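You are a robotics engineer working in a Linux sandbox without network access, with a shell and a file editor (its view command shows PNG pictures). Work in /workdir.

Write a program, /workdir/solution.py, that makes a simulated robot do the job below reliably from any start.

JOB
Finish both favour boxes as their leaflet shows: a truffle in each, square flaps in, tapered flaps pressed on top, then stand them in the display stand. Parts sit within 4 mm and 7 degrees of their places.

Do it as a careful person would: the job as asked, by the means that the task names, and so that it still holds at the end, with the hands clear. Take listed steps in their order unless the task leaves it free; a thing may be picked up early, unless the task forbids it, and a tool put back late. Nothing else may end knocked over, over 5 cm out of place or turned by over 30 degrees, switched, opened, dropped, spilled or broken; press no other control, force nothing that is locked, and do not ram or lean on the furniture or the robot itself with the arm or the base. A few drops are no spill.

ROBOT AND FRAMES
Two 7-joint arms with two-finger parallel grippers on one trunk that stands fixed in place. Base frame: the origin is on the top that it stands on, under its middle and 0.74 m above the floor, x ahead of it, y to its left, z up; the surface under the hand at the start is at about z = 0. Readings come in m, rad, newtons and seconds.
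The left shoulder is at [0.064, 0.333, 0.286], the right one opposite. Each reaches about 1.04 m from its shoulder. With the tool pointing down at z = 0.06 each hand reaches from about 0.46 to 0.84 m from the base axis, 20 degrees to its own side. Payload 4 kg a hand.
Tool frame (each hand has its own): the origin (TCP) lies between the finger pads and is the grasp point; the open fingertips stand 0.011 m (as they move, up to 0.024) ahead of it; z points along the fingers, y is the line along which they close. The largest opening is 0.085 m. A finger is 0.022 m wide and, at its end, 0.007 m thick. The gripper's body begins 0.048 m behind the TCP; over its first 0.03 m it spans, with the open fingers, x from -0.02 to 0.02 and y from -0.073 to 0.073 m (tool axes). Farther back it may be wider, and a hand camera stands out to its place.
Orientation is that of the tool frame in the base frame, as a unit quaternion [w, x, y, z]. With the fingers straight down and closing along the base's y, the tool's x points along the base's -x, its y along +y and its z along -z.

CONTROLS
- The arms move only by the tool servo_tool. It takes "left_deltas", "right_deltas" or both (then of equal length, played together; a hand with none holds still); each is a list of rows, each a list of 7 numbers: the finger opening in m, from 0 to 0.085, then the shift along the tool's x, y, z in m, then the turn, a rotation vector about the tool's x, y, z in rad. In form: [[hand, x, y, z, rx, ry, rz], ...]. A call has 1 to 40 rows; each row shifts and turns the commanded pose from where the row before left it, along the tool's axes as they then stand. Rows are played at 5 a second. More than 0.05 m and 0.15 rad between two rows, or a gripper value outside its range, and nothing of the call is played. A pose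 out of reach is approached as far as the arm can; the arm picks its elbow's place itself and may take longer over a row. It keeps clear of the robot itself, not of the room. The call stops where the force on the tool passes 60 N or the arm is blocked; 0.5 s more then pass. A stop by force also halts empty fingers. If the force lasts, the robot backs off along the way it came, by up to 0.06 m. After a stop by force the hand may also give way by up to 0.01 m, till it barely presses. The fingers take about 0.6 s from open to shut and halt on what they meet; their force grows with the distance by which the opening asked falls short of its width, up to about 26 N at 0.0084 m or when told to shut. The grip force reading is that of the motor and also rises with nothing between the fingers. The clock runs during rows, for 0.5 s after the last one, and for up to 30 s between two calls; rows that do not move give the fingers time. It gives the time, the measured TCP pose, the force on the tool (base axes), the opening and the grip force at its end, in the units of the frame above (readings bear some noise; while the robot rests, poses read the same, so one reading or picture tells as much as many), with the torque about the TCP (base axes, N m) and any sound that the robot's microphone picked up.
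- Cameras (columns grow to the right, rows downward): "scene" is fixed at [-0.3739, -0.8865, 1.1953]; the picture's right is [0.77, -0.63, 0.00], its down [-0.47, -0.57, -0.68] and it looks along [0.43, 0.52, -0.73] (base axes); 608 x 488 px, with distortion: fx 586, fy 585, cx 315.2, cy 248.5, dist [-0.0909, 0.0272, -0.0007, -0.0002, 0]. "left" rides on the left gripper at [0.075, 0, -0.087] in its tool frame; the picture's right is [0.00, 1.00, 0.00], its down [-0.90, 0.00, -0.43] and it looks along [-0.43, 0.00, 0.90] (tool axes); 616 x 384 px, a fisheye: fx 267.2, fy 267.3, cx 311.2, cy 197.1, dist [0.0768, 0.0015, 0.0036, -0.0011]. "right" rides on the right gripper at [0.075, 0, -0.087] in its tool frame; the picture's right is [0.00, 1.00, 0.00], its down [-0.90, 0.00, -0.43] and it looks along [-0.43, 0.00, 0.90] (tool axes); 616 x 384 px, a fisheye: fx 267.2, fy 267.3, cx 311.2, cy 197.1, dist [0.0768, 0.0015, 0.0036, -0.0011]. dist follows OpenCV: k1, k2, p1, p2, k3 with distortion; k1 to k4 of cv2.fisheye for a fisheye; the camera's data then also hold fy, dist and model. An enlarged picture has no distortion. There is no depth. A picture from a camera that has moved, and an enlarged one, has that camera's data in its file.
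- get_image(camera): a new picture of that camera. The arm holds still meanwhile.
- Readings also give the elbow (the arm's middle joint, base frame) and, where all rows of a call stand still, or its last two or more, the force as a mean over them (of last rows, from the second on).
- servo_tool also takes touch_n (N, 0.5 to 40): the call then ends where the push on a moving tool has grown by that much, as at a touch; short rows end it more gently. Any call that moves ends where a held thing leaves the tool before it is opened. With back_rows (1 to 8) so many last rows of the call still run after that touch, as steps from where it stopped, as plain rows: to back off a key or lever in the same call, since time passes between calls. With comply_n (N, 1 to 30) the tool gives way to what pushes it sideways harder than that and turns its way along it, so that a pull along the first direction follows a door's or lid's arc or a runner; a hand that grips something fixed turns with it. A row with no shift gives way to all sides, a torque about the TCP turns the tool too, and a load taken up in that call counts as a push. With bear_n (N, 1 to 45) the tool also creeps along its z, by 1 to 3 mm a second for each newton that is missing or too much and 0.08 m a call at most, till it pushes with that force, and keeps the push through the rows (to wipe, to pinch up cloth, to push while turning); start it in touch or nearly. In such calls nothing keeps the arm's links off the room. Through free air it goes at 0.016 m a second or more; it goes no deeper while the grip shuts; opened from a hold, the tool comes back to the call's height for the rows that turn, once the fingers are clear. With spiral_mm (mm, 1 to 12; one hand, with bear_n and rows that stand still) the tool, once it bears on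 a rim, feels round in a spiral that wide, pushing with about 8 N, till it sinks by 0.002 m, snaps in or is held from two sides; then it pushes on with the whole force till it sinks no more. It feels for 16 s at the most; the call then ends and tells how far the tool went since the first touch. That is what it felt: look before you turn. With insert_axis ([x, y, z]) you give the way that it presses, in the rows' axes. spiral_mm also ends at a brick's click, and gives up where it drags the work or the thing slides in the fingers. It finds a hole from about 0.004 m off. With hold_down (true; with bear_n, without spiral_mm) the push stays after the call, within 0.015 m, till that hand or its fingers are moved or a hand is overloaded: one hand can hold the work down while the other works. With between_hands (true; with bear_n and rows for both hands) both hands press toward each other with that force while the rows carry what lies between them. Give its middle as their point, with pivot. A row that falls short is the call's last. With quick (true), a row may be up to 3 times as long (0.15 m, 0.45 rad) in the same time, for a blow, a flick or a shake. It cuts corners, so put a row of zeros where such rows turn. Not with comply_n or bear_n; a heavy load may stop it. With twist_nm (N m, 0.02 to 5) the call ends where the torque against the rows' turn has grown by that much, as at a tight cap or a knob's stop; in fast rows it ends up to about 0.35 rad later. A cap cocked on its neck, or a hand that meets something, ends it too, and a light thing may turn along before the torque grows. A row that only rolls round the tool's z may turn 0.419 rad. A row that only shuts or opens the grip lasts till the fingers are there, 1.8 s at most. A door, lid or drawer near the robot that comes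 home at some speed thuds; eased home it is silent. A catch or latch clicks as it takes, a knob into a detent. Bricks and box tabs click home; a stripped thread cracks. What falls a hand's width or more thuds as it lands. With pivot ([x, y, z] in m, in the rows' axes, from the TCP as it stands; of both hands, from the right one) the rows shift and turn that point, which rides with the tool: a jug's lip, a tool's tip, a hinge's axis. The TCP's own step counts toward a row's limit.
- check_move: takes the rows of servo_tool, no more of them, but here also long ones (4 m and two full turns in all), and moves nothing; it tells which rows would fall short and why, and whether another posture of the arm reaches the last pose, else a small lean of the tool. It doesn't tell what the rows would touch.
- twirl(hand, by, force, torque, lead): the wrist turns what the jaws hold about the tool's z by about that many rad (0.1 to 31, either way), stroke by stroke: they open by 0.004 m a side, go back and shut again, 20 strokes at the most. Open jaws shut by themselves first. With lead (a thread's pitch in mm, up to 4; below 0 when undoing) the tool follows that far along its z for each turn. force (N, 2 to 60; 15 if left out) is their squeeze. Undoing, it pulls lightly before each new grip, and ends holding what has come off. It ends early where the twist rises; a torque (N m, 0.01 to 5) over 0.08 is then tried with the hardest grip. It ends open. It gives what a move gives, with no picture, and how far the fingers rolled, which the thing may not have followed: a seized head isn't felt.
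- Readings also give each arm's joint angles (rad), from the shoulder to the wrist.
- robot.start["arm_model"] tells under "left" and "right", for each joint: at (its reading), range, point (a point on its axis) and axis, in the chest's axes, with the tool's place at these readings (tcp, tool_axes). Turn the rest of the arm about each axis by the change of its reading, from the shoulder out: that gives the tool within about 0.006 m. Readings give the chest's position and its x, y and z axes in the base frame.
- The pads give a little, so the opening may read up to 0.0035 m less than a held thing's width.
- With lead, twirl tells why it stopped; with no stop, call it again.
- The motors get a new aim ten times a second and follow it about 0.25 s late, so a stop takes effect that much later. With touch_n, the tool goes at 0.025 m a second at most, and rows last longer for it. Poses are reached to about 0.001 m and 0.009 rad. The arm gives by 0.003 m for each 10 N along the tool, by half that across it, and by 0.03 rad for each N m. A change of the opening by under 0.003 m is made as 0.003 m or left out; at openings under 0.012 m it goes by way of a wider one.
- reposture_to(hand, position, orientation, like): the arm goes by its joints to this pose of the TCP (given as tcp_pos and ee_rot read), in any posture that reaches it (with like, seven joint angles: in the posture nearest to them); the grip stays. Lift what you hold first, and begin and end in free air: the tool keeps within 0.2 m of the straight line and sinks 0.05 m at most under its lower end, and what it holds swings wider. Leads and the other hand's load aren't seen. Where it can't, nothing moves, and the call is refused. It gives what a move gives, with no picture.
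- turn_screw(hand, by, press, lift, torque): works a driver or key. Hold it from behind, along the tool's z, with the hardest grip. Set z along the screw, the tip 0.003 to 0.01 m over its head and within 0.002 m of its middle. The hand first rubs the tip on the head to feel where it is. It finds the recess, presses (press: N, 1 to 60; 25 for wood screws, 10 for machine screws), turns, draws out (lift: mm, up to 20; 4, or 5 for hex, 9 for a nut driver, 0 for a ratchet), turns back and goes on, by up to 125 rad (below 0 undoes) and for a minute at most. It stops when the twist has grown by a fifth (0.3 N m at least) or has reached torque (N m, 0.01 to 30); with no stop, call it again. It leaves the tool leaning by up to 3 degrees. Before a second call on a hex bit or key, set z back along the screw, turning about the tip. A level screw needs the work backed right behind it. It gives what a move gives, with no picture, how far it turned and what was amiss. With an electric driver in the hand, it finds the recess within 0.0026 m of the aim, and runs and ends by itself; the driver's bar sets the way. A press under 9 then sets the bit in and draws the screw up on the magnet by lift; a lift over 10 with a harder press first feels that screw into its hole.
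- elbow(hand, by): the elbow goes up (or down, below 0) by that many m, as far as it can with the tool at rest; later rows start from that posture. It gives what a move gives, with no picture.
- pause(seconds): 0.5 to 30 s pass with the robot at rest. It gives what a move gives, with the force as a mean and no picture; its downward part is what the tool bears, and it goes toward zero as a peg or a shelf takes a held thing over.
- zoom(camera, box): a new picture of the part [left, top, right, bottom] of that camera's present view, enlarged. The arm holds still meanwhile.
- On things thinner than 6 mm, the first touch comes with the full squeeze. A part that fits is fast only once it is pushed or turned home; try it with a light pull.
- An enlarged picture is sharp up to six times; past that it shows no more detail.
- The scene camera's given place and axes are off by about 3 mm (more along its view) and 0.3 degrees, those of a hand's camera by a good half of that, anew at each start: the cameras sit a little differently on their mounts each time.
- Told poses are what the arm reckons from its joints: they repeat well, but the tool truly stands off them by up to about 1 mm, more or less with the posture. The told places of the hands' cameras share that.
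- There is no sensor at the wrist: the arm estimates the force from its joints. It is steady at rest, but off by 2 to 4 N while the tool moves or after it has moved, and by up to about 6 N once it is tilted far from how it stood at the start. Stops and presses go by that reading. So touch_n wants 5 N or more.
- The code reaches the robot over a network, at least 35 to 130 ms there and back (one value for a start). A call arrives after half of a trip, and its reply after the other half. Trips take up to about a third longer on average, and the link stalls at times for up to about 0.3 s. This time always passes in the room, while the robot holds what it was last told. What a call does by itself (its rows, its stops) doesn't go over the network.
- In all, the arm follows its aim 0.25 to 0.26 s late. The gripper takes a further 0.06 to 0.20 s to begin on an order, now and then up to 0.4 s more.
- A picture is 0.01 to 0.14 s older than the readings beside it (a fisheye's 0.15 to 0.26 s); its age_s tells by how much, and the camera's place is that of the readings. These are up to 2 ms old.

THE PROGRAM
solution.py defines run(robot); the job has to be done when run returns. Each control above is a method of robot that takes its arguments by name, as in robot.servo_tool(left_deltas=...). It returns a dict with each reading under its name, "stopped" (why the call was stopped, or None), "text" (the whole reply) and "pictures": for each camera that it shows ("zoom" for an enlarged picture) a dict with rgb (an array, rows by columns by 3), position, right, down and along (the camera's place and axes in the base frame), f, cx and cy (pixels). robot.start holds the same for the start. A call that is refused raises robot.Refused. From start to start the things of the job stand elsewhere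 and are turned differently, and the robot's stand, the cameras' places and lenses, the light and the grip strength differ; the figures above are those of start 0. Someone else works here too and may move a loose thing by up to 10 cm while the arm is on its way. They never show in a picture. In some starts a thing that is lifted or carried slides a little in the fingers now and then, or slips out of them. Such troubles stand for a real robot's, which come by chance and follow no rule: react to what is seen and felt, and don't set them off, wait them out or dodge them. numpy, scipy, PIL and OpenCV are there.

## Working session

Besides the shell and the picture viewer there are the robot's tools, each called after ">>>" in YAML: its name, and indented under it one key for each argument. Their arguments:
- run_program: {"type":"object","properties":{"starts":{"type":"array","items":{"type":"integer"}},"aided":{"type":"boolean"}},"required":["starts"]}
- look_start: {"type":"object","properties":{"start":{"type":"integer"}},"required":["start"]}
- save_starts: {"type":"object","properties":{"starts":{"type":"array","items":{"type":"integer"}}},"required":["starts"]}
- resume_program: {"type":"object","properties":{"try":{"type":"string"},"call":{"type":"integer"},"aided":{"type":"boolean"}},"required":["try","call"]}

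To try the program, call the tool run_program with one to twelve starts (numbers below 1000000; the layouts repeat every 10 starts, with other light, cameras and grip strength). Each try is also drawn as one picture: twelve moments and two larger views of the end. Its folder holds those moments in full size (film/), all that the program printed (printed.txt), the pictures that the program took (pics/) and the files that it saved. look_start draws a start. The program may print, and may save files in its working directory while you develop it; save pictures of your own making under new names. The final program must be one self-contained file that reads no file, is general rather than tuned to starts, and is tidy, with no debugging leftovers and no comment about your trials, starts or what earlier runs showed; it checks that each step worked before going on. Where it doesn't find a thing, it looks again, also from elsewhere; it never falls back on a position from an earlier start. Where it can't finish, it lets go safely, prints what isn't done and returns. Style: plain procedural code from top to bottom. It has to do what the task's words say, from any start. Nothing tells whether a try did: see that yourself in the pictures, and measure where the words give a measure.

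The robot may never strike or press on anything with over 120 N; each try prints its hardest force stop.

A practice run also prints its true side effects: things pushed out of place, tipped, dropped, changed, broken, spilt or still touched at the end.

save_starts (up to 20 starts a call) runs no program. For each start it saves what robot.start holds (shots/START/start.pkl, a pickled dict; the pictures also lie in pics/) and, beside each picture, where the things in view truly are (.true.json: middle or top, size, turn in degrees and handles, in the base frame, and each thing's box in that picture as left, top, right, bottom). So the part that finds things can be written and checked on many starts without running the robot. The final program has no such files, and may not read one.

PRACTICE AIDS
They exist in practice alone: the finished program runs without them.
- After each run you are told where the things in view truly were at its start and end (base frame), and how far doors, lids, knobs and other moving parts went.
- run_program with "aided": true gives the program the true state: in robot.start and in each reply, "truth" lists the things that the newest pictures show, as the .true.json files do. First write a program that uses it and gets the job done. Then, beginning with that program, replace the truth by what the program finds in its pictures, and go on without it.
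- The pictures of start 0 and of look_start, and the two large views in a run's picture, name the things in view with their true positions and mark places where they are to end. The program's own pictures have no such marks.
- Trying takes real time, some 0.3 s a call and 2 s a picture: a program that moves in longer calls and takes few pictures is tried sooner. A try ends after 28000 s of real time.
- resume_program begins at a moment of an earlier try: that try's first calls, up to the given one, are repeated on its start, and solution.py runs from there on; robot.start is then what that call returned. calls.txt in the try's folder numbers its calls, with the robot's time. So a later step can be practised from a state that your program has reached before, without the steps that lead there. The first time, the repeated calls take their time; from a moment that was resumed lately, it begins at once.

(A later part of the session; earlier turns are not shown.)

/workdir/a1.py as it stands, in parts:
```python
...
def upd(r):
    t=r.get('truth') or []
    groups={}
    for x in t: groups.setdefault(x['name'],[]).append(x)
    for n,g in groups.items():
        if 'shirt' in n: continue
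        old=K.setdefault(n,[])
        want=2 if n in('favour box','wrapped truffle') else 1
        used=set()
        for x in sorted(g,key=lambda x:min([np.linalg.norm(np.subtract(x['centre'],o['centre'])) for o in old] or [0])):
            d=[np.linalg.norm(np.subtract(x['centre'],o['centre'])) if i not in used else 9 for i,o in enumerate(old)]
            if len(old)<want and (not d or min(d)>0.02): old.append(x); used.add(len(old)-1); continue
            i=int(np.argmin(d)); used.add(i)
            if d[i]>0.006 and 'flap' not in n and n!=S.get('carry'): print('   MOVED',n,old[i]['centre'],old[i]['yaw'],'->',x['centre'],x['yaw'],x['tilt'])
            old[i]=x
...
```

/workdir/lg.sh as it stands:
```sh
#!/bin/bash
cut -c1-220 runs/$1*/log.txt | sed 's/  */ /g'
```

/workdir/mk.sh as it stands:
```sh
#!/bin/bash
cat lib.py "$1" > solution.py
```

```bash
cd /workdir; ./lg.sh 009 | grep -E "MOVED|LOST|STOP|check|cand|heard|grip|flaps|^\[" | cut -c1-150 | head -60
```

```text
 cand 5.7 -60 0 0.008 0.026
20.2 left grip 0.02 w 0.025 gf 20.0 F [0.6, 1.7, 1.7]
29.4 left grip 0.031 w 0.0312 gf 0.0 F [-0.2, 0.6, 2.9]
 flaps [5.0, 6.0, -16.4, -15.0] [0.1125 0.175 0.131 ]
[[0.112, 0.177, 0.073], [0.078, -0.251, 0.015]]
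 cand -3.6 -90 35 0.004 0.01
42.4 left grip 0.02 w 0.025 gf 19.6 F [-0.4, 1.1, 2.6]
51.7 left grip 0.031 w 0.0312 gf 0.0 F [0.8, -0.1, 2.1]
 flaps [5.0, 6.0, -16.0, -15.4] [0.1145 0.0452 0.131 ]
[[0.112, 0.177, 0.073], [0.112, 0.039, 0.069]]
78.8 r [0.1132 0.0453 0.154 ] e[-1.3 0.1 1.9] 0.005 F[-1.4, -1.3, 5.1] w 0.0363 gf 0.2 [ 0.7 0.6 -1. 1.9 0.6 1. -1.3] heard: click, click
 flaps [91.0, 89.3, -16.0, -15.4] [0.1125 0.0455 0.131 ]
 flaps [89.9, 88.8, -16.0, -15.4] [0.1135 0.0452 0.131 ]
89.4 r [0.1114 0.1748 0.1541] e[-1.1 -0.2 2. ] 0.007 F[-0.3, 0.1, 4.8] w 0.0367 gf 1.0 [ 1. 0.8 -0.9 1.5 0.7 1.2 -1.2] heard: click, click
 flaps [91.0, 89.3, -16.4, -15.0] [0.1135 0.174 0.131 ]
 flaps [89.8, 88.7, -16.4, -15.0] [0.1135 0.1735 0.131 ]
102.0 r [0.1128 0.1741 0.1558] e[-0.7 0.6 2.4] 0.002 F[-1.7, -0.8, 5.1] w 0.0164 gf 0.7 [ 1.1 0.7 -0.5 1.5 0.4 1.1 -2.6] heard: click, click
 flaps [91.0, 90.1, 90.4, 89.6] [0.1135 0.1755 0.1308]
 flaps [90.7, 89.6, 89.6, 89.6] [0.114 0.1753 0.131 ]
113.5 r [0.1127 0.0455 0.1557] e[-0.8 0.3 2.3] 0.001 F[-2.3, -1.3, 7.1] w 0.0168 gf 0.8 [ 1. 0.4 -0.6 1.9 0.3 0.9 -2.5] heard: click, click
 flaps [91.0, 90.2, 90.4, 89.7] [0.1135 0.0485 0.1308]
 flaps [90.7, 89.6, 89.6, 89.6] [0.114 0.0485 0.131 ]
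120.2 right grip 0.048 w 0.0534 gf 12.2 F [-0.9, -1.7, 1.1]
 MOVED wrapped truffle [0.112, 0.043, 0.07] -57.0 -> [0.112, 0.043, 0.102] -57.0 127
 MOVED wrapped truffle [0.112, 0.043, 0.102] -57.0 -> [0.112, 0.042, 0.221] -57.0 127
 MOVED wrapped truffle [0.111, 0.042, 0.221] -57.0 -> [0.269, -0.054, 0.295] -61.0 129
 MOVED wrapped truffle [0.269, -0.054, 0.295] -61.0 -> [0.271, 0.035, 0.416] -67.0 149
135.1 left grip 0.0 w 0.0012 gf 14.4 F [-1.7, 2.0, -0.4]
136.5 right grip 0.08 w 0.0803 gf 0.2 F [0.0, -1.8, 1.2]
 MOVED wrapped truffle [0.269, 0.035, 0.414] -69.0 -> [0.249, 0.099, 0.221] -78.0 162
 MOVED wrapped truffle [0.25, 0.099, 0.221] -78.0 -> [0.217, -0.202, 0.082] -87.0 161
 MOVED wrapped truffle [0.217, -0.202, 0.082] -87.0 -> [0.211, -0.232, 0.051] -86.0 161
 MOVED wrapped truffle [0.211, -0.232, 0.051] -86.0 -> [0.212, -0.232, 0.024] -86.0 161
155.7 left grip 0.03 w 0.03 gf 0.1 F [0.2, -0.2, 2.8]
176.0 right grip 0.048 w 0.0538 gf 15.0 F [-4.0, 0.1, 0.6]
 MOVED wrapped truffle [0.112, 0.177, 0.072] -56.0 -> [0.112, 0.177, 0.104] -56.0 25
 MOVED wrapped truffle [0.112, 0.177, 0.104] -56.0 -> [0.113, 0.177, 0.225] -56.0 25
 MOVED wrapped truffle [0.112, 0.177, 0.224] -56.0 -> [0.269, -0.048, 0.305] -56.0 25
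 MOVED wrapped truffle [0.269, -0.048, 0.305] -56.0 -> [0.27, 0.025, 0.415] 70.0 147
191.4 left grip 0.0 w 0.0012 gf 13.6 F [-0.2, 0.8, -1.1]
192.6 right grip 0.08 w 0.0807 gf 0.2 F [0.1, -2.8, 1.0]
 MOVED wrapped truffle [0.267, 0.025, 0.415] 69.0 -> [0.25, 0.099, 0.222] 69.0 117
 MOVED wrapped truffle [0.25, 0.099, 0.222] 69.0 -> [0.239, -0.077, 0.082] 68.0 130
 MOVED wrapped truffle [0.239, -0.077, 0.082] 68.0 -> [0.233, -0.107, 0.051] 68.0 130
 MOVED wrapped truffle [0.233, -0.107, 0.051] 68.0 -> [0.234, -0.108, 0.023] 68.0 130
211.3 left grip 0.03 w 0.03 gf 0.1 F [-0.1, 0.9, 2.4]
```

View /workdir/runs/009_start3/film.png

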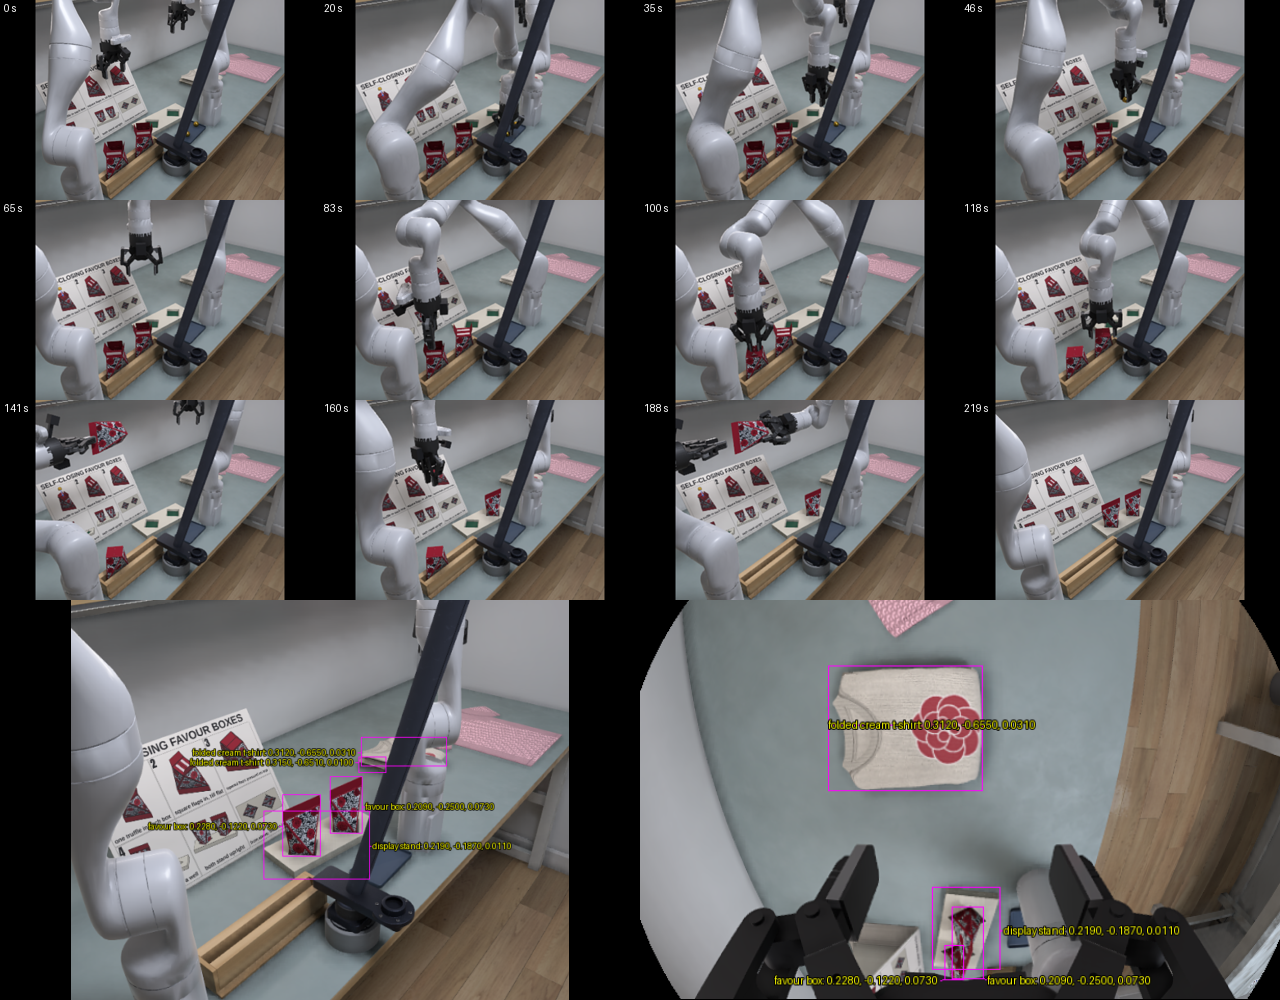

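```bash
cd /workdir; sed -i "s/and n!=S.get('carry'): print/and n!=S.get('carry') and not (n=='wrapped truffle' and x['centre'][2]>0.02): print/" a1.py; ./mk.sh a1.py
```

```text
(no output)
```

>>> run_program:
  starts: [0,1,2,4,5,6,7,8,9]
  aided: true

```text
start 0: the program ran to its end; ended at 210 s after 193 calls; force stops 0; side effects: fav box2 is still touched; picture: runs/010_start0/film.png
truly, at the start (base frame, m): display stand middle [0.209, -0.188, 0.011], turned -84.0 degrees; favour box middle [0.11, 0.181, 0.07], turned -87.0 degrees; wrapped truffle middle [0.079, -0.161, 0.015], turned -96.0 degrees; favour box middle [0.116, 0.051, 0.07], turned -87.0 degrees; wrapped truffle middle [0.041, -0.249, 0.015], turned 18.0 degrees; folded cream t-shirt middle [0.312, -0.655, 0.031], turned -89.0 degrees; folded cream t-shirt middle [0.315, -0.651, 0.01], turned -91.0 degrees; favour box leaflet middle [0.412, 0.061, 0.133], turned -89.0 degrees; second favour box back square flap middle [0.135, 0.035, 0.143], turned to 6.0 degrees (shut 90.0, open 6.0); second favour box back tapered flap middle [0.136, 0.072, 0.143], turned to -15.0 degrees (shut 90.0, open -15.0); second favour box front tapered flap middle [0.098, 0.03, 0.144], turned to -16.0 degrees (shut 90.0, open -16.0); second favour box front square flap middle [0.1, 0.067, 0.144], turned to 5.0 degrees (shut 90.0, open 5.0); first favour box back square flap middle [0.129, 0.165, 0.143], turned to 6.0 degrees (shut 90.0, open 6.0); first favour box front tapered flap middle [0.093, 0.16, 0.144], turned to -16.0 degrees (shut 90.0, open -16.0); first favour box back tapered flap middle [0.131, 0.202, 0.143], turned to -15.0 degrees (shut 90.0, open -15.0); first favour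 box front square flap middle [0.094, 0.197, 0.144], turned to 5.0 degrees (shut 90.0, open 5.0)
truly, at the end (base frame, m): display stand middle [0.209, -0.188, 0.011], turned -84.0 degrees; favour box middle [0.107, 0.181, 0.07], turned -87.0 degrees; favour box middle [0.251, -0.236, 0.083], turned 98.0 degrees; wrapped truffle middle [0.041, -0.249, 0.015], turned 18.0 degrees; truffle tray middle [0.059, -0.193, 0.006], turned -84.0 degrees; folded cream t-shirt middle [0.312, -0.655, 0.031], turned -89.0 degrees; favour box leaflet middle [0.412, 0.061, 0.133], turned -89.0 degrees; folded cream t-shirt middle [0.315, -0.651, 0.01], turned -91.0 degrees; box cradle middle [0.112, 0.116, 0.029], turned -87.0 degrees; first favour box front tapered flap middle [0.098, 0.172, 0.131], turned to 89.6 degrees (shut 90.0, open -16.0); first favour box back tapered flap middle [0.114, 0.19, 0.132], turned to 89.6 degrees (shut 90.0, open -15.0)
truly, parts that move: second favour box back square flap turns from 90 (shut) to 6 (open) degrees: 6 at the start, 6 to 91 on the way, 91 at the end; second favour box back tapered flap turns from 90 (shut) to -15 (open) degrees: -15 at the start, -15 to 91.3 on the way, 91.3 at the end; second favour box front tapered flap turns from 90 (shut) to -16 (open) degrees: -16 at the start, -16 to 90.6 on the way, 90.6 at the end; second favour box front square flap turns from 90 (shut) to 5 (open) degrees: 5 at the start, 5 to 91 on the way, 91 at the end; first favour box back square flap turns from 90 (shut) to 6 (open) degrees: 6 at the start, 6 to 91 on the way, 90.7 at the end; first favour box front tapered flap turns from 90 (shut) to -16 (open) degrees: -16 at the start, -18.3 to 90.3 on the way, 89.6 at the end; first favour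 box back tapered flap turns from 90 (shut) to -15 (open) degrees: -15 at the start, -19.4 to 90.4 on the way, 89.6 at the end; first favour box front square flap turns from 90 (shut) to 5 (open) degrees: 5 at the start, 5 to 90.1 on the way, 89.6 at the end

start 1: the program ran to its end; ended at 230 s after 193 calls; force stops 0; side effects: none; picture: runs/010_start1/film.png
truly, at the start (base frame, m): display stand middle [0.25, -0.147, 0.011], turned -85.0 degrees; favour box middle [0.113, 0.193, 0.07], turned -88.0 degrees; wrapped truffle middle [0.07, -0.144, 0.015], turned 148.0 degrees; favour box middle [0.118, 0.063, 0.07], turned -88.0 degrees; wrapped truffle middle [0.099, -0.229, 0.015], turned 109.0 degrees; favour box leaflet middle [0.436, -0.043, 0.133], turned -91.0 degrees; second favour box back square flap middle [0.137, 0.047, 0.143], turned to 6.0 degrees (shut 90.0, open 6.0); second favour box back tapered flap middle [0.139, 0.084, 0.143], turned to -15.0 degrees (shut 90.0, open -15.0); second favour box front tapered flap middle [0.101, 0.042, 0.144], turned to -16.0 degrees (shut 90.0, open -16.0); second favour box front square flap middle [0.103, 0.079, 0.144], turned to 5.0 degrees (shut 90.0, open 5.0); first favour box back square flap middle [0.132, 0.177, 0.143], turned to 6.0 degrees (shut 90.0, open 6.0); first favour box back tapered flap middle [0.134, 0.214, 0.143], turned to -15.0 degrees (shut 90.0, open -15.0); first favour box front tapered flap middle [0.095, 0.172, 0.144], turned to -16.0 degrees (shut 90.0, open -16.0); folded cream t-shirt middle [0.312, -0.655, 0.031], turned -89.0 degrees; first favour box front square flap middle [0.097, 0.209, 0.144], turned to 5.0 degrees (shut 90.0, open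 5.0); folded cream t-shirt middle [0.315, -0.651, 0.01], turned -91.0 degrees
truly, at the end (base frame, m): display stand middle [0.25, -0.147, 0.011], turned -85.0 degrees; favour box middle [0.243, -0.08, 0.073], turned 95.0 degrees; favour box middle [0.255, -0.209, 0.073], turned 95.0 degrees; folded cream t-shirt middle [0.312, -0.655, 0.031], turned -89.0 degrees; folded cream t-shirt middle [0.315, -0.651, 0.01], turned -91.0 degrees
truly, parts that move: second favour box back square flap turns from 90 (shut) to 6 (open) degrees: 6 at the start, 6 to 91 on the way, 90.7 at the end; second favour box back tapered flap turns from 90 (shut) to -15 (open) degrees: -15 at the start, -15.2 to 90.1 on the way, 89.7 at the end; second favour box front tapered flap turns from 90 (shut) to -16 (open) degrees: -16 at the start, -16 to 90.3 on the way, 89.7 at the end; second favour box front square flap turns from 90 (shut) to 5 (open) degrees: 5 at the start, 5 to 90.1 on the way, 89.6 at the end; first favour box back square flap turns from 90 (shut) to 6 (open) degrees: 6 at the start, 6 to 91 on the way, 89.7 at the end; first favour box back tapered flap turns from 90 (shut) to -15 (open) degrees: -15 at the start, -15.9 to 90.4 on the way, 89.7 at the end; first favour box front tapered flap turns from 90 (shut) to -16 (open) degrees: -16 at the start, -16 to 89.7 on the way, 89.7 at the end; first favour box front square flap turns from 90 (shut) to 5 (open) degrees: 5 at the start, 5 to 90.8 on the way, 89.7 at the end

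start 2: the program ran to its end; ended at 127 s after 121 calls; force stops 0; side effects: none; picture: runs/010_start2/film.png
truly, at the start (base frame, m): display stand middle [0.249, -0.17, 0.011], turned -91.0 degrees; favour box middle [0.122, 0.191, 0.07], turned -94.0 degrees; wrapped truffle middle [0.117, -0.179, 0.015], turned -80.0 degrees; favour box middle [0.113, 0.061, 0.07], turned -94.0 degrees; wrapped truffle middle [0.118, -0.231, 0.015], turned -156.0 degrees; favour box leaflet middle [0.44, -0.027, 0.133], turned -89.0 degrees; second favour box back square flap middle [0.13, 0.044, 0.143], turned to 6.0 degrees (shut 90.0, open 6.0); second favour box back tapered flap middle [0.136, 0.079, 0.143], turned to -15.0 degrees (shut 90.0, open -15.0); second favour box front tapered flap middle [0.093, 0.042, 0.144], turned to -16.0 degrees (shut 90.0, open -16.0); second favour box front square flap middle [0.099, 0.079, 0.144], turned to 5.0 degrees (shut 90.0, open 5.0); first favour box back square flap middle [0.139, 0.173, 0.143], turned to 6.0 degrees (shut 90.0, open 6.0); first favour box back tapered flap middle [0.145, 0.209, 0.143], turned to -15.0 degrees (shut 90.0, open -15.0); first favour box front tapered flap middle [0.102, 0.172, 0.144], turned to -16.0 degrees (shut 90.0, open -16.0); folded cream t-shirt middle [0.312, -0.655, 0.031], turned -89.0 degrees; first favour box front square flap middle [0.108, 0.208, 0.144], turned to 5.0 degrees (shut 90.0, open 5.0); folded cream t-shirt middle [0.315, -0.651, 0.01], turned -91.0 degrees
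truly, at the end (base frame, m): display stand middle [0.249, -0.17, 0.011], turned -91.0 degrees; favour box middle [0.12, 0.192, 0.07], turned -94.0 degrees; favour box middle [0.11, 0.062, 0.07], turned -94.0 degrees; first favour box back square flap middle [0.131, 0.176, 0.144], turned to 10.1 degrees (shut 90.0, open 6.0); first favour box back tapered flap middle [0.137, 0.21, 0.145], turned to -9.9 degrees (shut 90.0, open -15.0); second favour box back tapered flap middle [0.128, 0.08, 0.144], turned to -12.0 degrees (shut 90.0, open -15.0); second favour box back square flap middle [0.12, 0.046, 0.144], turned to 16.8 degrees (shut 90.0, open 6.0); first favour box front square flap middle [0.104, 0.208, 0.142], turned to 18.6 degrees (shut 90.0, open 5.0); first favour box front tapered flap middle [0.095, 0.173, 0.142], turned to -21.9 degrees (shut 90.0, open -16.0); second favour box front square flap middle [0.093, 0.078, 0.142], turned to 16.5 degrees (shut 90.0, open 5.0); second favour box front tapered flap middle [0.084, 0.043, 0.142], turned to -22.2 degrees (shut 90.0, open -16.0); favour box leaflet middle [0.44, -0.027, 0.133], turned -89.0 degrees; box cradle middle [0.117, 0.126, 0.029], turned -94.0 degrees
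truly, parts that move: second favour box back square flap turns from 90 (shut) to 6 (open) degrees: 6 at the start, 6 to 41.8 on the way, 16.8 at the end; second favour box back tapered flap turns from 90 (shut) to -15 (open) degrees: -15 at the start, -17.5 to -11.8 on the way, -12 at the end; second favour box front tapered flap turns from 90 (shut) to -16 (open) degrees: -16 at the start, -70 to -16 on the way, -22.2 at the end; second favour box front square flap turns from 90 (shut) to 5 (open) degrees: 5 at the start, 5 to 34.5 on the way, 16.5 at the end; first favour box back square flap turns from 90 (shut) to 6 (open) degrees: 6 at the start, 6 to 24.7 on the way, 10.1 at the end; first favour box back tapered flap turns from 90 (shut) to -15 (open) degrees: -15 at the start, -17.1 to 1.8 on the way, -9.9 at the end; first favour box front tapered flap turns from 90 (shut) to -16 (open) degrees: -16 at the start, -67.7 to -16 on the way, -21.9 at the end; first favour box front square flap turns from 90 (shut) to 5 (open) degrees: 5 at the start, 5 to 38.2 on the way, 18.6 at the end

start 4: the program ran to its end; ended at 216 s after 184 calls; force stops 0; side effects: none; picture: runs/010_start4/film.png
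truly, at the start (base frame, m): display stand middle [0.247, -0.251, 0.011], turned -83.0 degrees; favour box middle [0.152, 0.176, 0.07], turned -93.0 degrees; wrapped truffle middle [0.031, -0.179, 0.015], turned 20.0 degrees; favour box middle [0.146, 0.046, 0.07], turned -93.0 degrees; wrapped truffle middle [0.114, -0.265, 0.011], turned -160.0 degrees; favour box leaflet middle [0.444, -0.047, 0.133], turned -94.0 degrees; second favour box back square flap middle [0.164, 0.029, 0.143], turned to 6.0 degrees (shut 90.0, open 6.0); second favour box back tapered flap middle [0.169, 0.065, 0.143], turned to -15.0 degrees (shut 90.0, open -15.0); second favour box front tapered flap middle [0.127, 0.027, 0.144], turned to -16.0 degrees (shut 90.0, open -16.0); second favour box front square flap middle [0.132, 0.063, 0.144], turned to 5.0 degrees (shut 90.0, open 5.0); first favour box back square flap middle [0.17, 0.159, 0.143], turned to 6.0 degrees (shut 90.0, open 6.0); first favour box back tapered flap middle [0.175, 0.195, 0.143], turned to -15.0 degrees (shut 90.0, open -15.0); first favour box front tapered flap middle [0.133, 0.157, 0.144], turned to -16.0 degrees (shut 90.0, open -16.0); first favour box front square flap middle [0.138, 0.193, 0.144], turned to 5.0 degrees (shut 90.0, open 5.0); box cradle middle [0.148, 0.111, 0.029], turned -93.0 degrees; folded cream t-shirt middle [0.312, -0.655, 0.031], turned -89.0 degrees
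truly, at the end (base frame, m): display stand middle [0.247, -0.251, 0.011], turned -83.0 degrees; favour box middle [0.238, -0.184, 0.073], turned 97.0 degrees; favour box middle [0.254, -0.314, 0.073], turned 97.0 degrees; folded cream t-shirt middle [0.312, -0.655, 0.031], turned -89.0 degrees; folded cream t-shirt middle [0.315, -0.651, 0.01], turned -91.0 degrees
truly, parts that move: second favour box back square flap turns from 90 (shut) to 6 (open) degrees: 6 at the start, 6 to 91 on the way, 90.7 at the end; second favour box back tapered flap turns from 90 (shut) to -15 (open) degrees: -15 at the start, -16.4 to 90.4 on the way, 89.7 at the end; second favour box front tapered flap turns from 90 (shut) to -16 (open) degrees: -16 at the start, -17.2 to 90 on the way, 89.7 at the end; second favour box front square flap turns from 90 (shut) to 5 (open) degrees: 5 at the start, 5 to 90.2 on the way, 89.6 at the end; first favour box back square flap turns from 90 (shut) to 6 (open) degrees: 6 at the start, 6 to 90.2 on the way, 89.6 at the end; first favour box back tapered flap turns from 90 (shut) to -15 (open) degrees: -15 at the start, -16 to 89.7 on the way, 89.7 at the end; first favour box front tapered flap turns from 90 (shut) to -16 (open) degrees: -16 at the start, -16 to 90.4 on the way, 89.7 at the end; first favour box front square flap turns from 90 (shut) to 5 (open) degrees: 5 at the start, 5 to 91 on the way, 90.7 at the end

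start 5: the program ran to its end; ended at 214 s after 184 calls; force stops 0; side effects: none; picture: runs/010_start5/film.png
truly, at the start (base frame, m): display stand middle [0.226, -0.173, 0.011], turned -92.0 degrees; favour box middle [0.111, 0.175, 0.07], turned -90.0 degrees; wrapped truffle middle [0.104, -0.164, 0.015], turned -60.0 degrees; favour box middle [0.111, 0.045, 0.07], turned -90.0 degrees; wrapped truffle middle [0.094, -0.222, 0.015], turned -20.0 degrees; favour box leaflet middle [0.442, 0.015, 0.133], turned -95.0 degrees; second favour box back square flap middle [0.129, 0.029, 0.143], turned to 6.0 degrees (shut 90.0, open 6.0); second favour box back tapered flap middle [0.133, 0.065, 0.143], turned to -15.0 degrees (shut 90.0, open -15.0); second favour box front tapered flap middle [0.093, 0.025, 0.144], turned to -16.0 degrees (shut 90.0, open -16.0); second favour box front square flap middle [0.096, 0.062, 0.144], turned to 5.0 degrees (shut 90.0, open 5.0); first favour box back square flap middle [0.129, 0.159, 0.143], turned to 6.0 degrees (shut 90.0, open 6.0); folded cream t-shirt middle [0.312, -0.655, 0.031], turned -89.0 degrees; first favour box back tapered flap middle [0.133, 0.195, 0.143], turned to -15.0 degrees (shut 90.0, open -15.0); first favour box front tapered flap middle [0.093, 0.155, 0.144], turned to -16.0 degrees (shut 90.0, open -16.0); folded cream t-shirt middle [0.315, -0.651, 0.01], turned -91.0 degrees; first favour box front square flap middle [0.096, 0.192, 0.144], turned to 5.0 degrees (shut 90.0, open 5.0)
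truly, at the end (base frame, m): display stand middle [0.226, -0.173, 0.011], turned -92.0 degrees; favour box middle [0.227, -0.108, 0.073], turned 88.0 degrees; favour box middle [0.223, -0.237, 0.073], turned 88.0 degrees; folded cream t-shirt middle [0.312, -0.655, 0.031], turned -89.0 degrees; folded cream t-shirt middle [0.315, -0.651, 0.01], turned -91.0 degrees
truly, parts that move: second favour box back square flap turns from 90 (shut) to 6 (open) degrees: 6 at the start, 6 to 91 on the way, 90.7 at the end; second favour box back tapered flap turns from 90 (shut) to -15 (open) degrees: -15 at the start, -17.1 to 90.4 on the way, 89.7 at the end; second favour box front tapered flap turns from 90 (shut) to -16 (open) degrees: -16 at the start, -18 to 90.3 on the way, 89.7 at the end; second favour box front square flap turns from 90 (shut) to 5 (open) degrees: 5 at the start, 5 to 90.1 on the way, 89.6 at the end; first favour box back square flap turns from 90 (shut) to 6 (open) degrees: 6 at the start, 6 to 90.2 on the way, 89.6 at the end; first favour box back tapered flap turns from 90 (shut) to -15 (open) degrees: -15 at the start, -17.4 to 89.9 on the way, 89.7 at the end; first favour box front tapered flap turns from 90 (shut) to -16 (open) degrees: -16 at the start, -18.6 to 90.4 on the way, 89.7 at the end; first favour box front square flap turns from 90 (shut) to 5 (open) degrees: 5 at the start, 5 to 91 on the way, 90.7 at the end

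start 6: the program ran to its end; ended at 229 s after 184 calls; force stops 0; side effects: none; picture: runs/010_start6/film.png
truly, at the start (base frame, m): display stand middle [0.211, -0.264, 0.011], turned 86.0 degrees; favour box middle [0.152, 0.177, 0.07], turned -93.0 degrees; wrapped truffle middle [0.045, -0.166, 0.015], turned -62.0 degrees; favour box middle [0.144, 0.047, 0.07], turned -93.0 degrees; wrapped truffle middle [0.057, -0.224, 0.015], turned 151.0 degrees; favour box leaflet middle [0.418, -0.022, 0.133], turned -82.0 degrees; second favour box back square flap middle [0.162, 0.029, 0.143], turned to 6.0 degrees (shut 90.0, open 6.0); second favour box back tapered flap middle [0.167, 0.065, 0.143], turned to -15.0 degrees (shut 90.0, open -15.0); second favour box front tapered flap middle [0.125, 0.028, 0.144], turned to -16.0 degrees (shut 90.0, open -16.0); second favour box front square flap middle [0.131, 0.064, 0.144], turned to 5.0 degrees (shut 90.0, open 5.0); folded cream t-shirt middle [0.312, -0.655, 0.031], turned -89.0 degrees; first favour box back square flap middle [0.169, 0.159, 0.143], turned to 6.0 degrees (shut 90.0, open 6.0); folded cream t-shirt middle [0.315, -0.651, 0.01], turned -91.0 degrees; first favour box back tapered flap middle [0.175, 0.195, 0.143], turned to -15.0 degrees (shut 90.0, open -15.0); first favour box front tapered flap middle [0.133, 0.158, 0.144], turned to -16.0 degrees (shut 90.0, open -16.0); first favour box front square flap middle [0.138, 0.194, 0.144], turned to 5.0 degrees (shut 90.0, open 5.0)
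truly, at the end (base frame, m): display stand middle [0.211, -0.264, 0.011], turned 86.0 degrees; favour box middle [0.214, -0.198, 0.073], turned 86.0 degrees; favour box middle [0.205, -0.327, 0.073], turned 86.0 degrees; folded cream t-shirt middle [0.312, -0.655, 0.031], turned -89.0 degrees; folded cream t-shirt middle [0.315, -0.651, 0.01], turned -91.0 degrees
truly, parts that move: second favour box back square flap turns from 90 (shut) to 6 (open) degrees: 6 at the start, 6 to 91 on the way, 90.7 at the end; second favour box back tapered flap turns from 90 (shut) to -15 (open) degrees: -15 at the start, -15 to 90.3 on the way, 89.7 at the end; second favour box front tapered flap turns from 90 (shut) to -16 (open) degrees: -16 at the start, -16.5 to 90 on the way, 89.7 at the end; second favour box front square flap turns from 90 (shut) to 5 (open) degrees: 5 at the start, 5 to 90.1 on the way, 89.6 at the end; first favour box back square flap turns from 90 (shut) to 6 (open) degrees: 6 at the start, 6 to 90.1 on the way, 89.6 at the end; first favour box back tapered flap turns from 90 (shut) to -15 (open) degrees: -15 at the start, -15 to 89.8 on the way, 89.7 at the end; first favour box front tapered flap turns from 90 (shut) to -16 (open) degrees: -16 at the start, -16.7 to 90.3 on the way, 89.7 at the end; first favour box front square flap turns from 90 (shut) to 5 (open) degrees: 5 at the start, 5 to 91 on the way, 90.7 at the end

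start 7: the program ran to its end; ended at 215 s after 184 calls; force stops 0; side effects: none; picture: runs/010_start7/film.png
truly, at the start (base frame, m): display stand middle [0.206, -0.187, 0.011], turned -90.0 degrees; favour box middle [0.107, 0.173, 0.07], turned -87.0 degrees; wrapped truffle middle [0.094, -0.166, 0.015], turned -50.0 degrees; favour box middle [0.114, 0.043, 0.07], turned -87.0 degrees; wrapped truffle middle [0.094, -0.225, 0.015], turned -10.0 degrees; favour box leaflet middle [0.426, 0.004, 0.133], turned -84.0 degrees; second favour box back square flap middle [0.133, 0.028, 0.143], turned to 6.0 degrees (shut 90.0, open 6.0); folded cream t-shirt middle [0.312, -0.655, 0.031], turned -89.0 degrees; second favour box back tapered flap middle [0.135, 0.064, 0.143], turned to -15.0 degrees (shut 90.0, open -15.0); second favour box front tapered flap middle [0.097, 0.022, 0.144], turned to -16.0 degrees (shut 90.0, open -16.0); folded cream t-shirt middle [0.315, -0.651, 0.01], turned -91.0 degrees; second favour box front square flap middle [0.098, 0.058, 0.144], turned to 5.0 degrees (shut 90.0, open 5.0); first favour box back square flap middle [0.126, 0.157, 0.143], turned to 6.0 degrees (shut 90.0, open 6.0); first favour box front tapered flap middle [0.09, 0.152, 0.144], turned to -16.0 degrees (shut 90.0, open -16.0); first favour box back tapered flap middle [0.127, 0.194, 0.143], turned to -15.0 degrees (shut 90.0, open -15.0); first favour box front square flap middle [0.091, 0.188, 0.144], turned to 5.0 degrees (shut 90.0, open 5.0)
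truly, at the end (base frame, m): display stand middle [0.206, -0.187, 0.011], turned -90.0 degrees; favour box middle [0.205, -0.122, 0.073], turned 90.0 degrees; favour box middle [0.205, -0.251, 0.073], turned 90.0 degrees; folded cream t-shirt middle [0.312, -0.655, 0.031], turned -89.0 degrees; folded cream t-shirt middle [0.315, -0.651, 0.01], turned -91.0 degrees
truly, parts that move: second favour box back square flap turns from 90 (shut) to 6 (open) degrees: 6 at the start, 6 to 91 on the way, 90.7 at the end; second favour box back tapered flap turns from 90 (shut) to -15 (open) degrees: -15 at the start, -17.8 to 90.4 on the way, 89.7 at the end; second favour box front tapered flap turns from 90 (shut) to -16 (open) degrees: -16 at the start, -16 to 90.3 on the way, 89.7 at the end; second favour box front square flap turns from 90 (shut) to 5 (open) degrees: 5 at the start, 5 to 90.2 on the way, 89.6 at the end; first favour box back square flap turns from 90 (shut) to 6 (open) degrees: 6 at the start, 6 to 90.1 on the way, 89.6 at the end; first favour box front tapered flap turns from 90 (shut) to -16 (open) degrees: -16 at the start, -17.8 to 90.4 on the way, 89.7 at the end; first favour box back tapered flap turns from 90 (shut) to -15 (open) degrees: -15 at the start, -16 to 90.1 on the way, 89.7 at the end; first favour box front square flap turns from 90 (shut) to 5 (open) degrees: 5 at the start, 5 to 91 on the way, 90.7 at the end

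start 8: the program ran to its end; ended at 225 s after 201 calls; force stops 0; side effects: none; picture: runs/010_start8/film.png
truly, at the start (base frame, m): display stand middle [0.231, -0.163, 0.011], turned -95.0 degrees; favour box middle [0.11, 0.176, 0.07], turned -90.0 degrees; wrapped truffle middle [0.098, -0.157, 0.015], turned 17.0 degrees; favour box middle [0.11, 0.046, 0.07], turned -90.0 degrees; wrapped truffle middle [0.096, -0.225, 0.015], turned 0.0 degrees; favour box leaflet middle [0.431, -0.036, 0.133], turned -89.0 degrees; second favour box back square flap middle [0.128, 0.03, 0.143], turned to 6.0 degrees (shut 90.0, open 6.0); second favour box back tapered flap middle [0.132, 0.066, 0.143], turned to -15.0 degrees (shut 90.0, open -15.0); second favour box front tapered flap middle [0.092, 0.026, 0.144], turned to -16.0 degrees (shut 90.0, open -16.0); second favour box front square flap middle [0.095, 0.063, 0.144], turned to 5.0 degrees (shut 90.0, open 5.0); first favour box back square flap middle [0.128, 0.16, 0.143], turned to 6.0 degrees (shut 90.0, open 6.0); folded cream t-shirt middle [0.312, -0.655, 0.031], turned -89.0 degrees; folded cream t-shirt middle [0.315, -0.651, 0.01], turned -91.0 degrees; first favour box back tapered flap middle [0.131, 0.196, 0.143], turned to -15.0 degrees (shut 90.0, open -15.0); first favour box front tapered flap middle [0.092, 0.156, 0.144], turned to -16.0 degrees (shut 90.0, open -16.0); box cradle middle [0.109, 0.111, 0.029], turned -90.0 degrees
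truly, at the end (base frame, m): display stand middle [0.231, -0.163, 0.011], turned -95.0 degrees; favour box middle [0.236, -0.098, 0.073], turned 86.0 degrees; favour box middle [0.225, -0.227, 0.073], turned 85.0 degrees; folded cream t-shirt middle [0.312, -0.655, 0.031], turned -89.0 degrees; folded cream t-shirt middle [0.315, -0.651, 0.01], turned -91.0 degrees
truly, parts that move: second favour box back square flap turns from 90 (shut) to 6 (open) degrees: 6 at the start, 6 to 91 on the way, 90.6 at the end; second favour box back tapered flap turns from 90 (shut) to -15 (open) degrees: -15 at the start, -17.8 to 90.4 on the way, 89.7 at the end; second favour box front tapered flap turns from 90 (shut) to -16 (open) degrees: -16 at the start, -23.5 to 90.1 on the way, 89.7 at the end; second favour box front square flap turns from 90 (shut) to 5 (open) degrees: 5 at the start, 5 to 90.1 on the way, 89.5 at the end; first favour box back square flap turns from 90 (shut) to 6 (open) degrees: 6 at the start, 6 to 90.1 on the way, 89.6 at the end; first favour box back tapered flap turns from 90 (shut) to -15 (open) degrees: -15 at the start, -15 to 89.9 on the way, 89.7 at the end; first favour box front tapered flap turns from 90 (shut) to -16 (open) degrees: -16 at the start, -16.8 to 90.3 on the way, 89.7 at the end; first favour box front square flap turns from 90 (shut) to 5 (open) degrees: 5 at the start, 5 to 91 on the way, 90.7 at the end

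start 9: the program ran to its end; ended at 232 s after 184 calls; force stops 0; side effects: none; picture: runs/010_start9/film.png
truly, at the start (base frame, m): display stand middle [0.246, -0.179, 0.011], turned -92.0 degrees; favour box middle [0.129, 0.186, 0.07], turned -90.0 degrees; wrapped truffle middle [0.118, -0.178, 0.015], turned -169.0 degrees; favour box middle [0.129, 0.056, 0.07], turned -90.0 degrees; wrapped truffle middle [0.09, -0.229, 0.015], turned -13.0 degrees; favour box leaflet middle [0.436, -0.039, 0.133], turned -93.0 degrees; second favour box back square flap middle [0.147, 0.039, 0.143], turned to 6.0 degrees (shut 90.0, open 6.0); second favour box back tapered flap middle [0.151, 0.076, 0.143], turned to -15.0 degrees (shut 90.0, open -15.0); second favour box front tapered flap middle [0.111, 0.036, 0.144], turned to -16.0 degrees (shut 90.0, open -16.0); folded cream t-shirt middle [0.312, -0.655, 0.031], turned -89.0 degrees; first favour box back square flap middle [0.147, 0.169, 0.143], turned to 6.0 degrees (shut 90.0, open 6.0); folded cream t-shirt middle [0.315, -0.651, 0.01], turned -91.0 degrees; first favour box back tapered flap middle [0.151, 0.206, 0.143], turned to -15.0 degrees (shut 90.0, open -15.0); first favour box front tapered flap middle [0.111, 0.166, 0.144], turned to -16.0 degrees (shut 90.0, open -16.0); box cradle middle [0.128, 0.121, 0.029], turned -90.0 degrees; truffle tray middle [0.092, -0.2, 0.006], turned -93.0 degrees
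truly, at the end (base frame, m): display stand middle [0.246, -0.179, 0.011], turned -92.0 degrees; favour box middle [0.249, -0.112, 0.073], turned 88.0 degrees; favour box middle [0.244, -0.244, 0.073], turned 88.0 degrees; folded cream t-shirt middle [0.312, -0.655, 0.031], turned -89.0 degrees; folded cream t-shirt middle [0.315, -0.651, 0.01], turned -91.0 degrees
truly, parts that move: second favour box back square flap turns from 90 (shut) to 6 (open) degrees: 6 at the start, 6 to 91 on the way, 89.7 at the end; second favour box back tapered flap turns from 90 (shut) to -15 (open) degrees: -15 at the start, -16.5 to 90.4 on the way, 89.7 at the end; second favour box front tapered flap turns from 90 (shut) to -16 (open) degrees: -16 at the start, -16 to 90.4 on the way, 89.7 at the end; first favour box back square flap turns from 90 (shut) to 6 (open) degrees: 6 at the start, 6 to 91 on the way, 90.7 at the end; first favour box back tapered flap turns from 90 (shut) to -15 (open) degrees: -15 at the start, -17.3 to 90.4 on the way, 89.7 at the end; first favour box front tapered flap turns from 90 (shut) to -16 (open) degrees: -16 at the start, -23.4 to 90.2 on the way, 89.7 at the end; second favour box front square flap turns from 90 (shut) to 5 (open) degrees: 5 at the start, 5 to 91 on the way, 89.7 at the end; first favour box front square flap turns from 90 (shut) to 5 (open) degrees: 5 at the start, 5 to 90.1 on the way, 89.6 at the end
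```

```bash
cd /workdir; for i in 0 1 2 4 5 6 7 8 9; do echo "== $i"; cat runs/010_start$i/log.txt | sed 's/  */ /g' | grep -E "MOVED|LOST|STOP|check|thud" | cut -c1-170 | uniq | head -9; done; echo; cat runs/010_start0/log.txt | sed 's/  */ /g'| tail -9 | cut -c1-130; cat runs/010_start2/log.txt | sed 's/  */ /g'| grep -B3 -m2 STOP | cut -c1-200
```

```text
== 0
 check left hand would fall short: row 2, 3, 4 (row 2: the arm would meet the other arm; short by 0.033 m and 0.175 rad; no clear posture reaches the last pose from here;
 check left hand would fall short: row 2, 3, 4, 5 (row 2: the arm would meet the other arm; short by 0.005 m and 0.035 rad; no clear posture reaches the last pose from he
 check left hand would fall short: row 2, 3, 4, 5 (row 2: the arm would meet the other arm; short by 0.011 m and 0.07 rad; no clear posture reaches the last pose from her
 check left hand would fall short: row 1, 2, 3 (row 1: the arm would meet the other arm; short by 0.017 m and 0.052 rad; no clear posture reaches the last pose from here;
 check left hand would fall short: row 4, 5, 6 (row 4: the arm would meet the robot's body; short by 0.011 m and 0.087 rad; no clear posture reaches the last pose from he
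 check left hand would fall short: row 3, 4, 5, 6 (row 3: the arm would meet the other arm; short by 0.022 m and 0.192 rad; no clear posture reaches the last pose from he
 check left hand would fall short: row 5, 6, 7 (row 5: the arm would meet the robot's body; short by 0.023 m and 0.244 rad; no clear posture reaches the last pose from he
 check left hand would fall short: row 3, 4, 5, 6, 7 (row 3: the arm would meet the other arm; short by 0.005 m and 0.052 rad; no clear posture reaches the last pose from
 check left hand would fall short: row 4, 5, 6, 7, 8 (row 4: the arm would meet the other arm; short by 0.008 m and 0.105 rad; no clear posture reaches the last pose from
== 1
 check left hand would fall short: row 5, 6 (row 5: the arm would meet the robot's body; short by 0.013 m and 0.122 rad; no clear posture reaches the last pose from here;
 check left hand would fall short: row 2, 3 (row 2: the arm would meet the other arm; short by 0.057 m and 0.209 rad; no clear posture reaches the last pose from here; it
 check left hand would fall short: row 3, 4 (row 3: the arm would meet the other arm; short by 0.027 m and 0.14 rad; no clear posture reaches the last pose from here; it 
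 check left hand would fall short: row 4, 5 (row 4: the arm would meet the robot's body; short by 0.016 m and 0.122 rad; no clear posture reaches the last pose from here;
 check left hand would fall short: row 4, 5, 6 (row 4: the arm would meet the other arm; short by 0.029 m and 0.279 rad; no clear posture reaches the last pose from here;
 check left hand would fall short: row 5, 6 (row 5: the arm would meet the robot's body; short by 0.018 m and 0.175 rad; no clear posture reaches the last pose from here;
 check left hand would fall short: row 4, 5, 6, 7 (row 4: the arm would meet the other arm; short by 0.01 m and 0.122 rad; no clear posture reaches the last pose from her
 check left hand would fall short: row 6, 7 (row 6: the arm would meet the robot's body; short by 0.018 m and 0.209 rad; no clear posture reaches the last pose from here;
 check left hand would fall short: row 7, 8 (row 7: the arm would meet the robot's body; short by 0.01 m and 0.122 rad; another posture of the arm reaches the last pose)
== 2
 MOVED favour box [0.113, 0.061, 0.069] -94.0 -> [0.114, 0.059, 0.078] -94.0 178
 MOVED favour box [0.114, 0.059, 0.078] -94.0 -> [0.114, 0.062, 0.07] -94.0 178
 MOVED favour box [0.124, 0.19, 0.071] -94.0 -> [0.125, 0.189, 0.078] -94.0 177
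 MOVED favour box [0.125, 0.189, 0.078] -94.0 -> [0.12, 0.19, 0.07] -94.0 177
 MOVED favour box [0.12, 0.19, 0.07] -94.0 -> [0.121, 0.197, 0.07] -94.0 177
LOST box [{'name': 'favour box', 'centre': [0.12, 0.192, 0.07], 'size': [0.1, 0.071, 0.123], 'yaw': -94.0, 'tilt': 177, 'foot_top_z': [0.006, 0.133]}, {'name': 'favour bo
== 4
== 5
== 6
== 7
== 8
 MOVED wrapped truffle [0.098, -0.157, 0.015] 17.0 -> [0.093, -0.187, 0.015] 16.0 0
LOST truffle
== 9

196.2 r [ 0.2712 -0.089 0.4385] e[ 1.2 1. -1.5] 0.008 F[1.8, 4.5, -0.7] w 0.08 gf 0.1 [-0.3 0.1 -0. 2.4 -1.3 1.7 0.2] stops so far
199.8 r [ 0.2805 -0.4496 0.399 ] e[ 0.5 0.4 -1. ] 0.003 F[1.9, 2.9, 2.5] w 0.08 gf 0.0 [-0.5 -0.2 -0. 1.7 -0. 1.6 -0.3] stops so f
202.6 r [ 0.2215 -0.6482 0.3486] e[ 1.5 1.8 -1.4] 0.004 F[0.8, 1.8, 0.1] w 0.08 gf 0.0 [-0.8 0.1 0.3 1.6 -0. 1.4 -0.4] stops so fa
206.0 l [0.2636 0.0935 0.3283] e[ 13.6 13.5 -11.7] 0.082 F[1.0, 0.5, 0.1] w 0.0012 gf 19.0 [-1.8 -0. -2.7 1.8 0.1 1.4 0.7] stops s
 boxes [([0.107, 0.181, 0.07], -87.0, 179), ([0.267, 0.084, 0.251], 91.0, 2)]
208.7 l [ 0.241 -0.2015 0.1691] e[ 28.3 21.3 -30.9] 0.081 F[0.1, 1.4, 0.5] w 0.0012 gf 18.6 [-1.6 -0.8 -2.6 1.2 -0.3 1.3 0.5] stop
210.0 l [ 0.2473 -0.2297 0.1502] e[ 31.5 22.9 -19.8] 0.074 F[-1.0, 5.2, 19.4] w 0.0016 gf 19.1 [-1.7 -0.9 -2.6 1.1 -0.4 1.3 0.4] s
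 boxes [([0.107, 0.181, 0.07], -87.0, 179), ([0.251, -0.236, 0.083], 98.0, 1)]
LOST box [{'name': 'favour box', 'centre': [0.107, 0.181, 0.07], 'size': [0.1, 0.071, 0.123], 'yaw': -87.0, 'tilt': 179, 'foot_top
```

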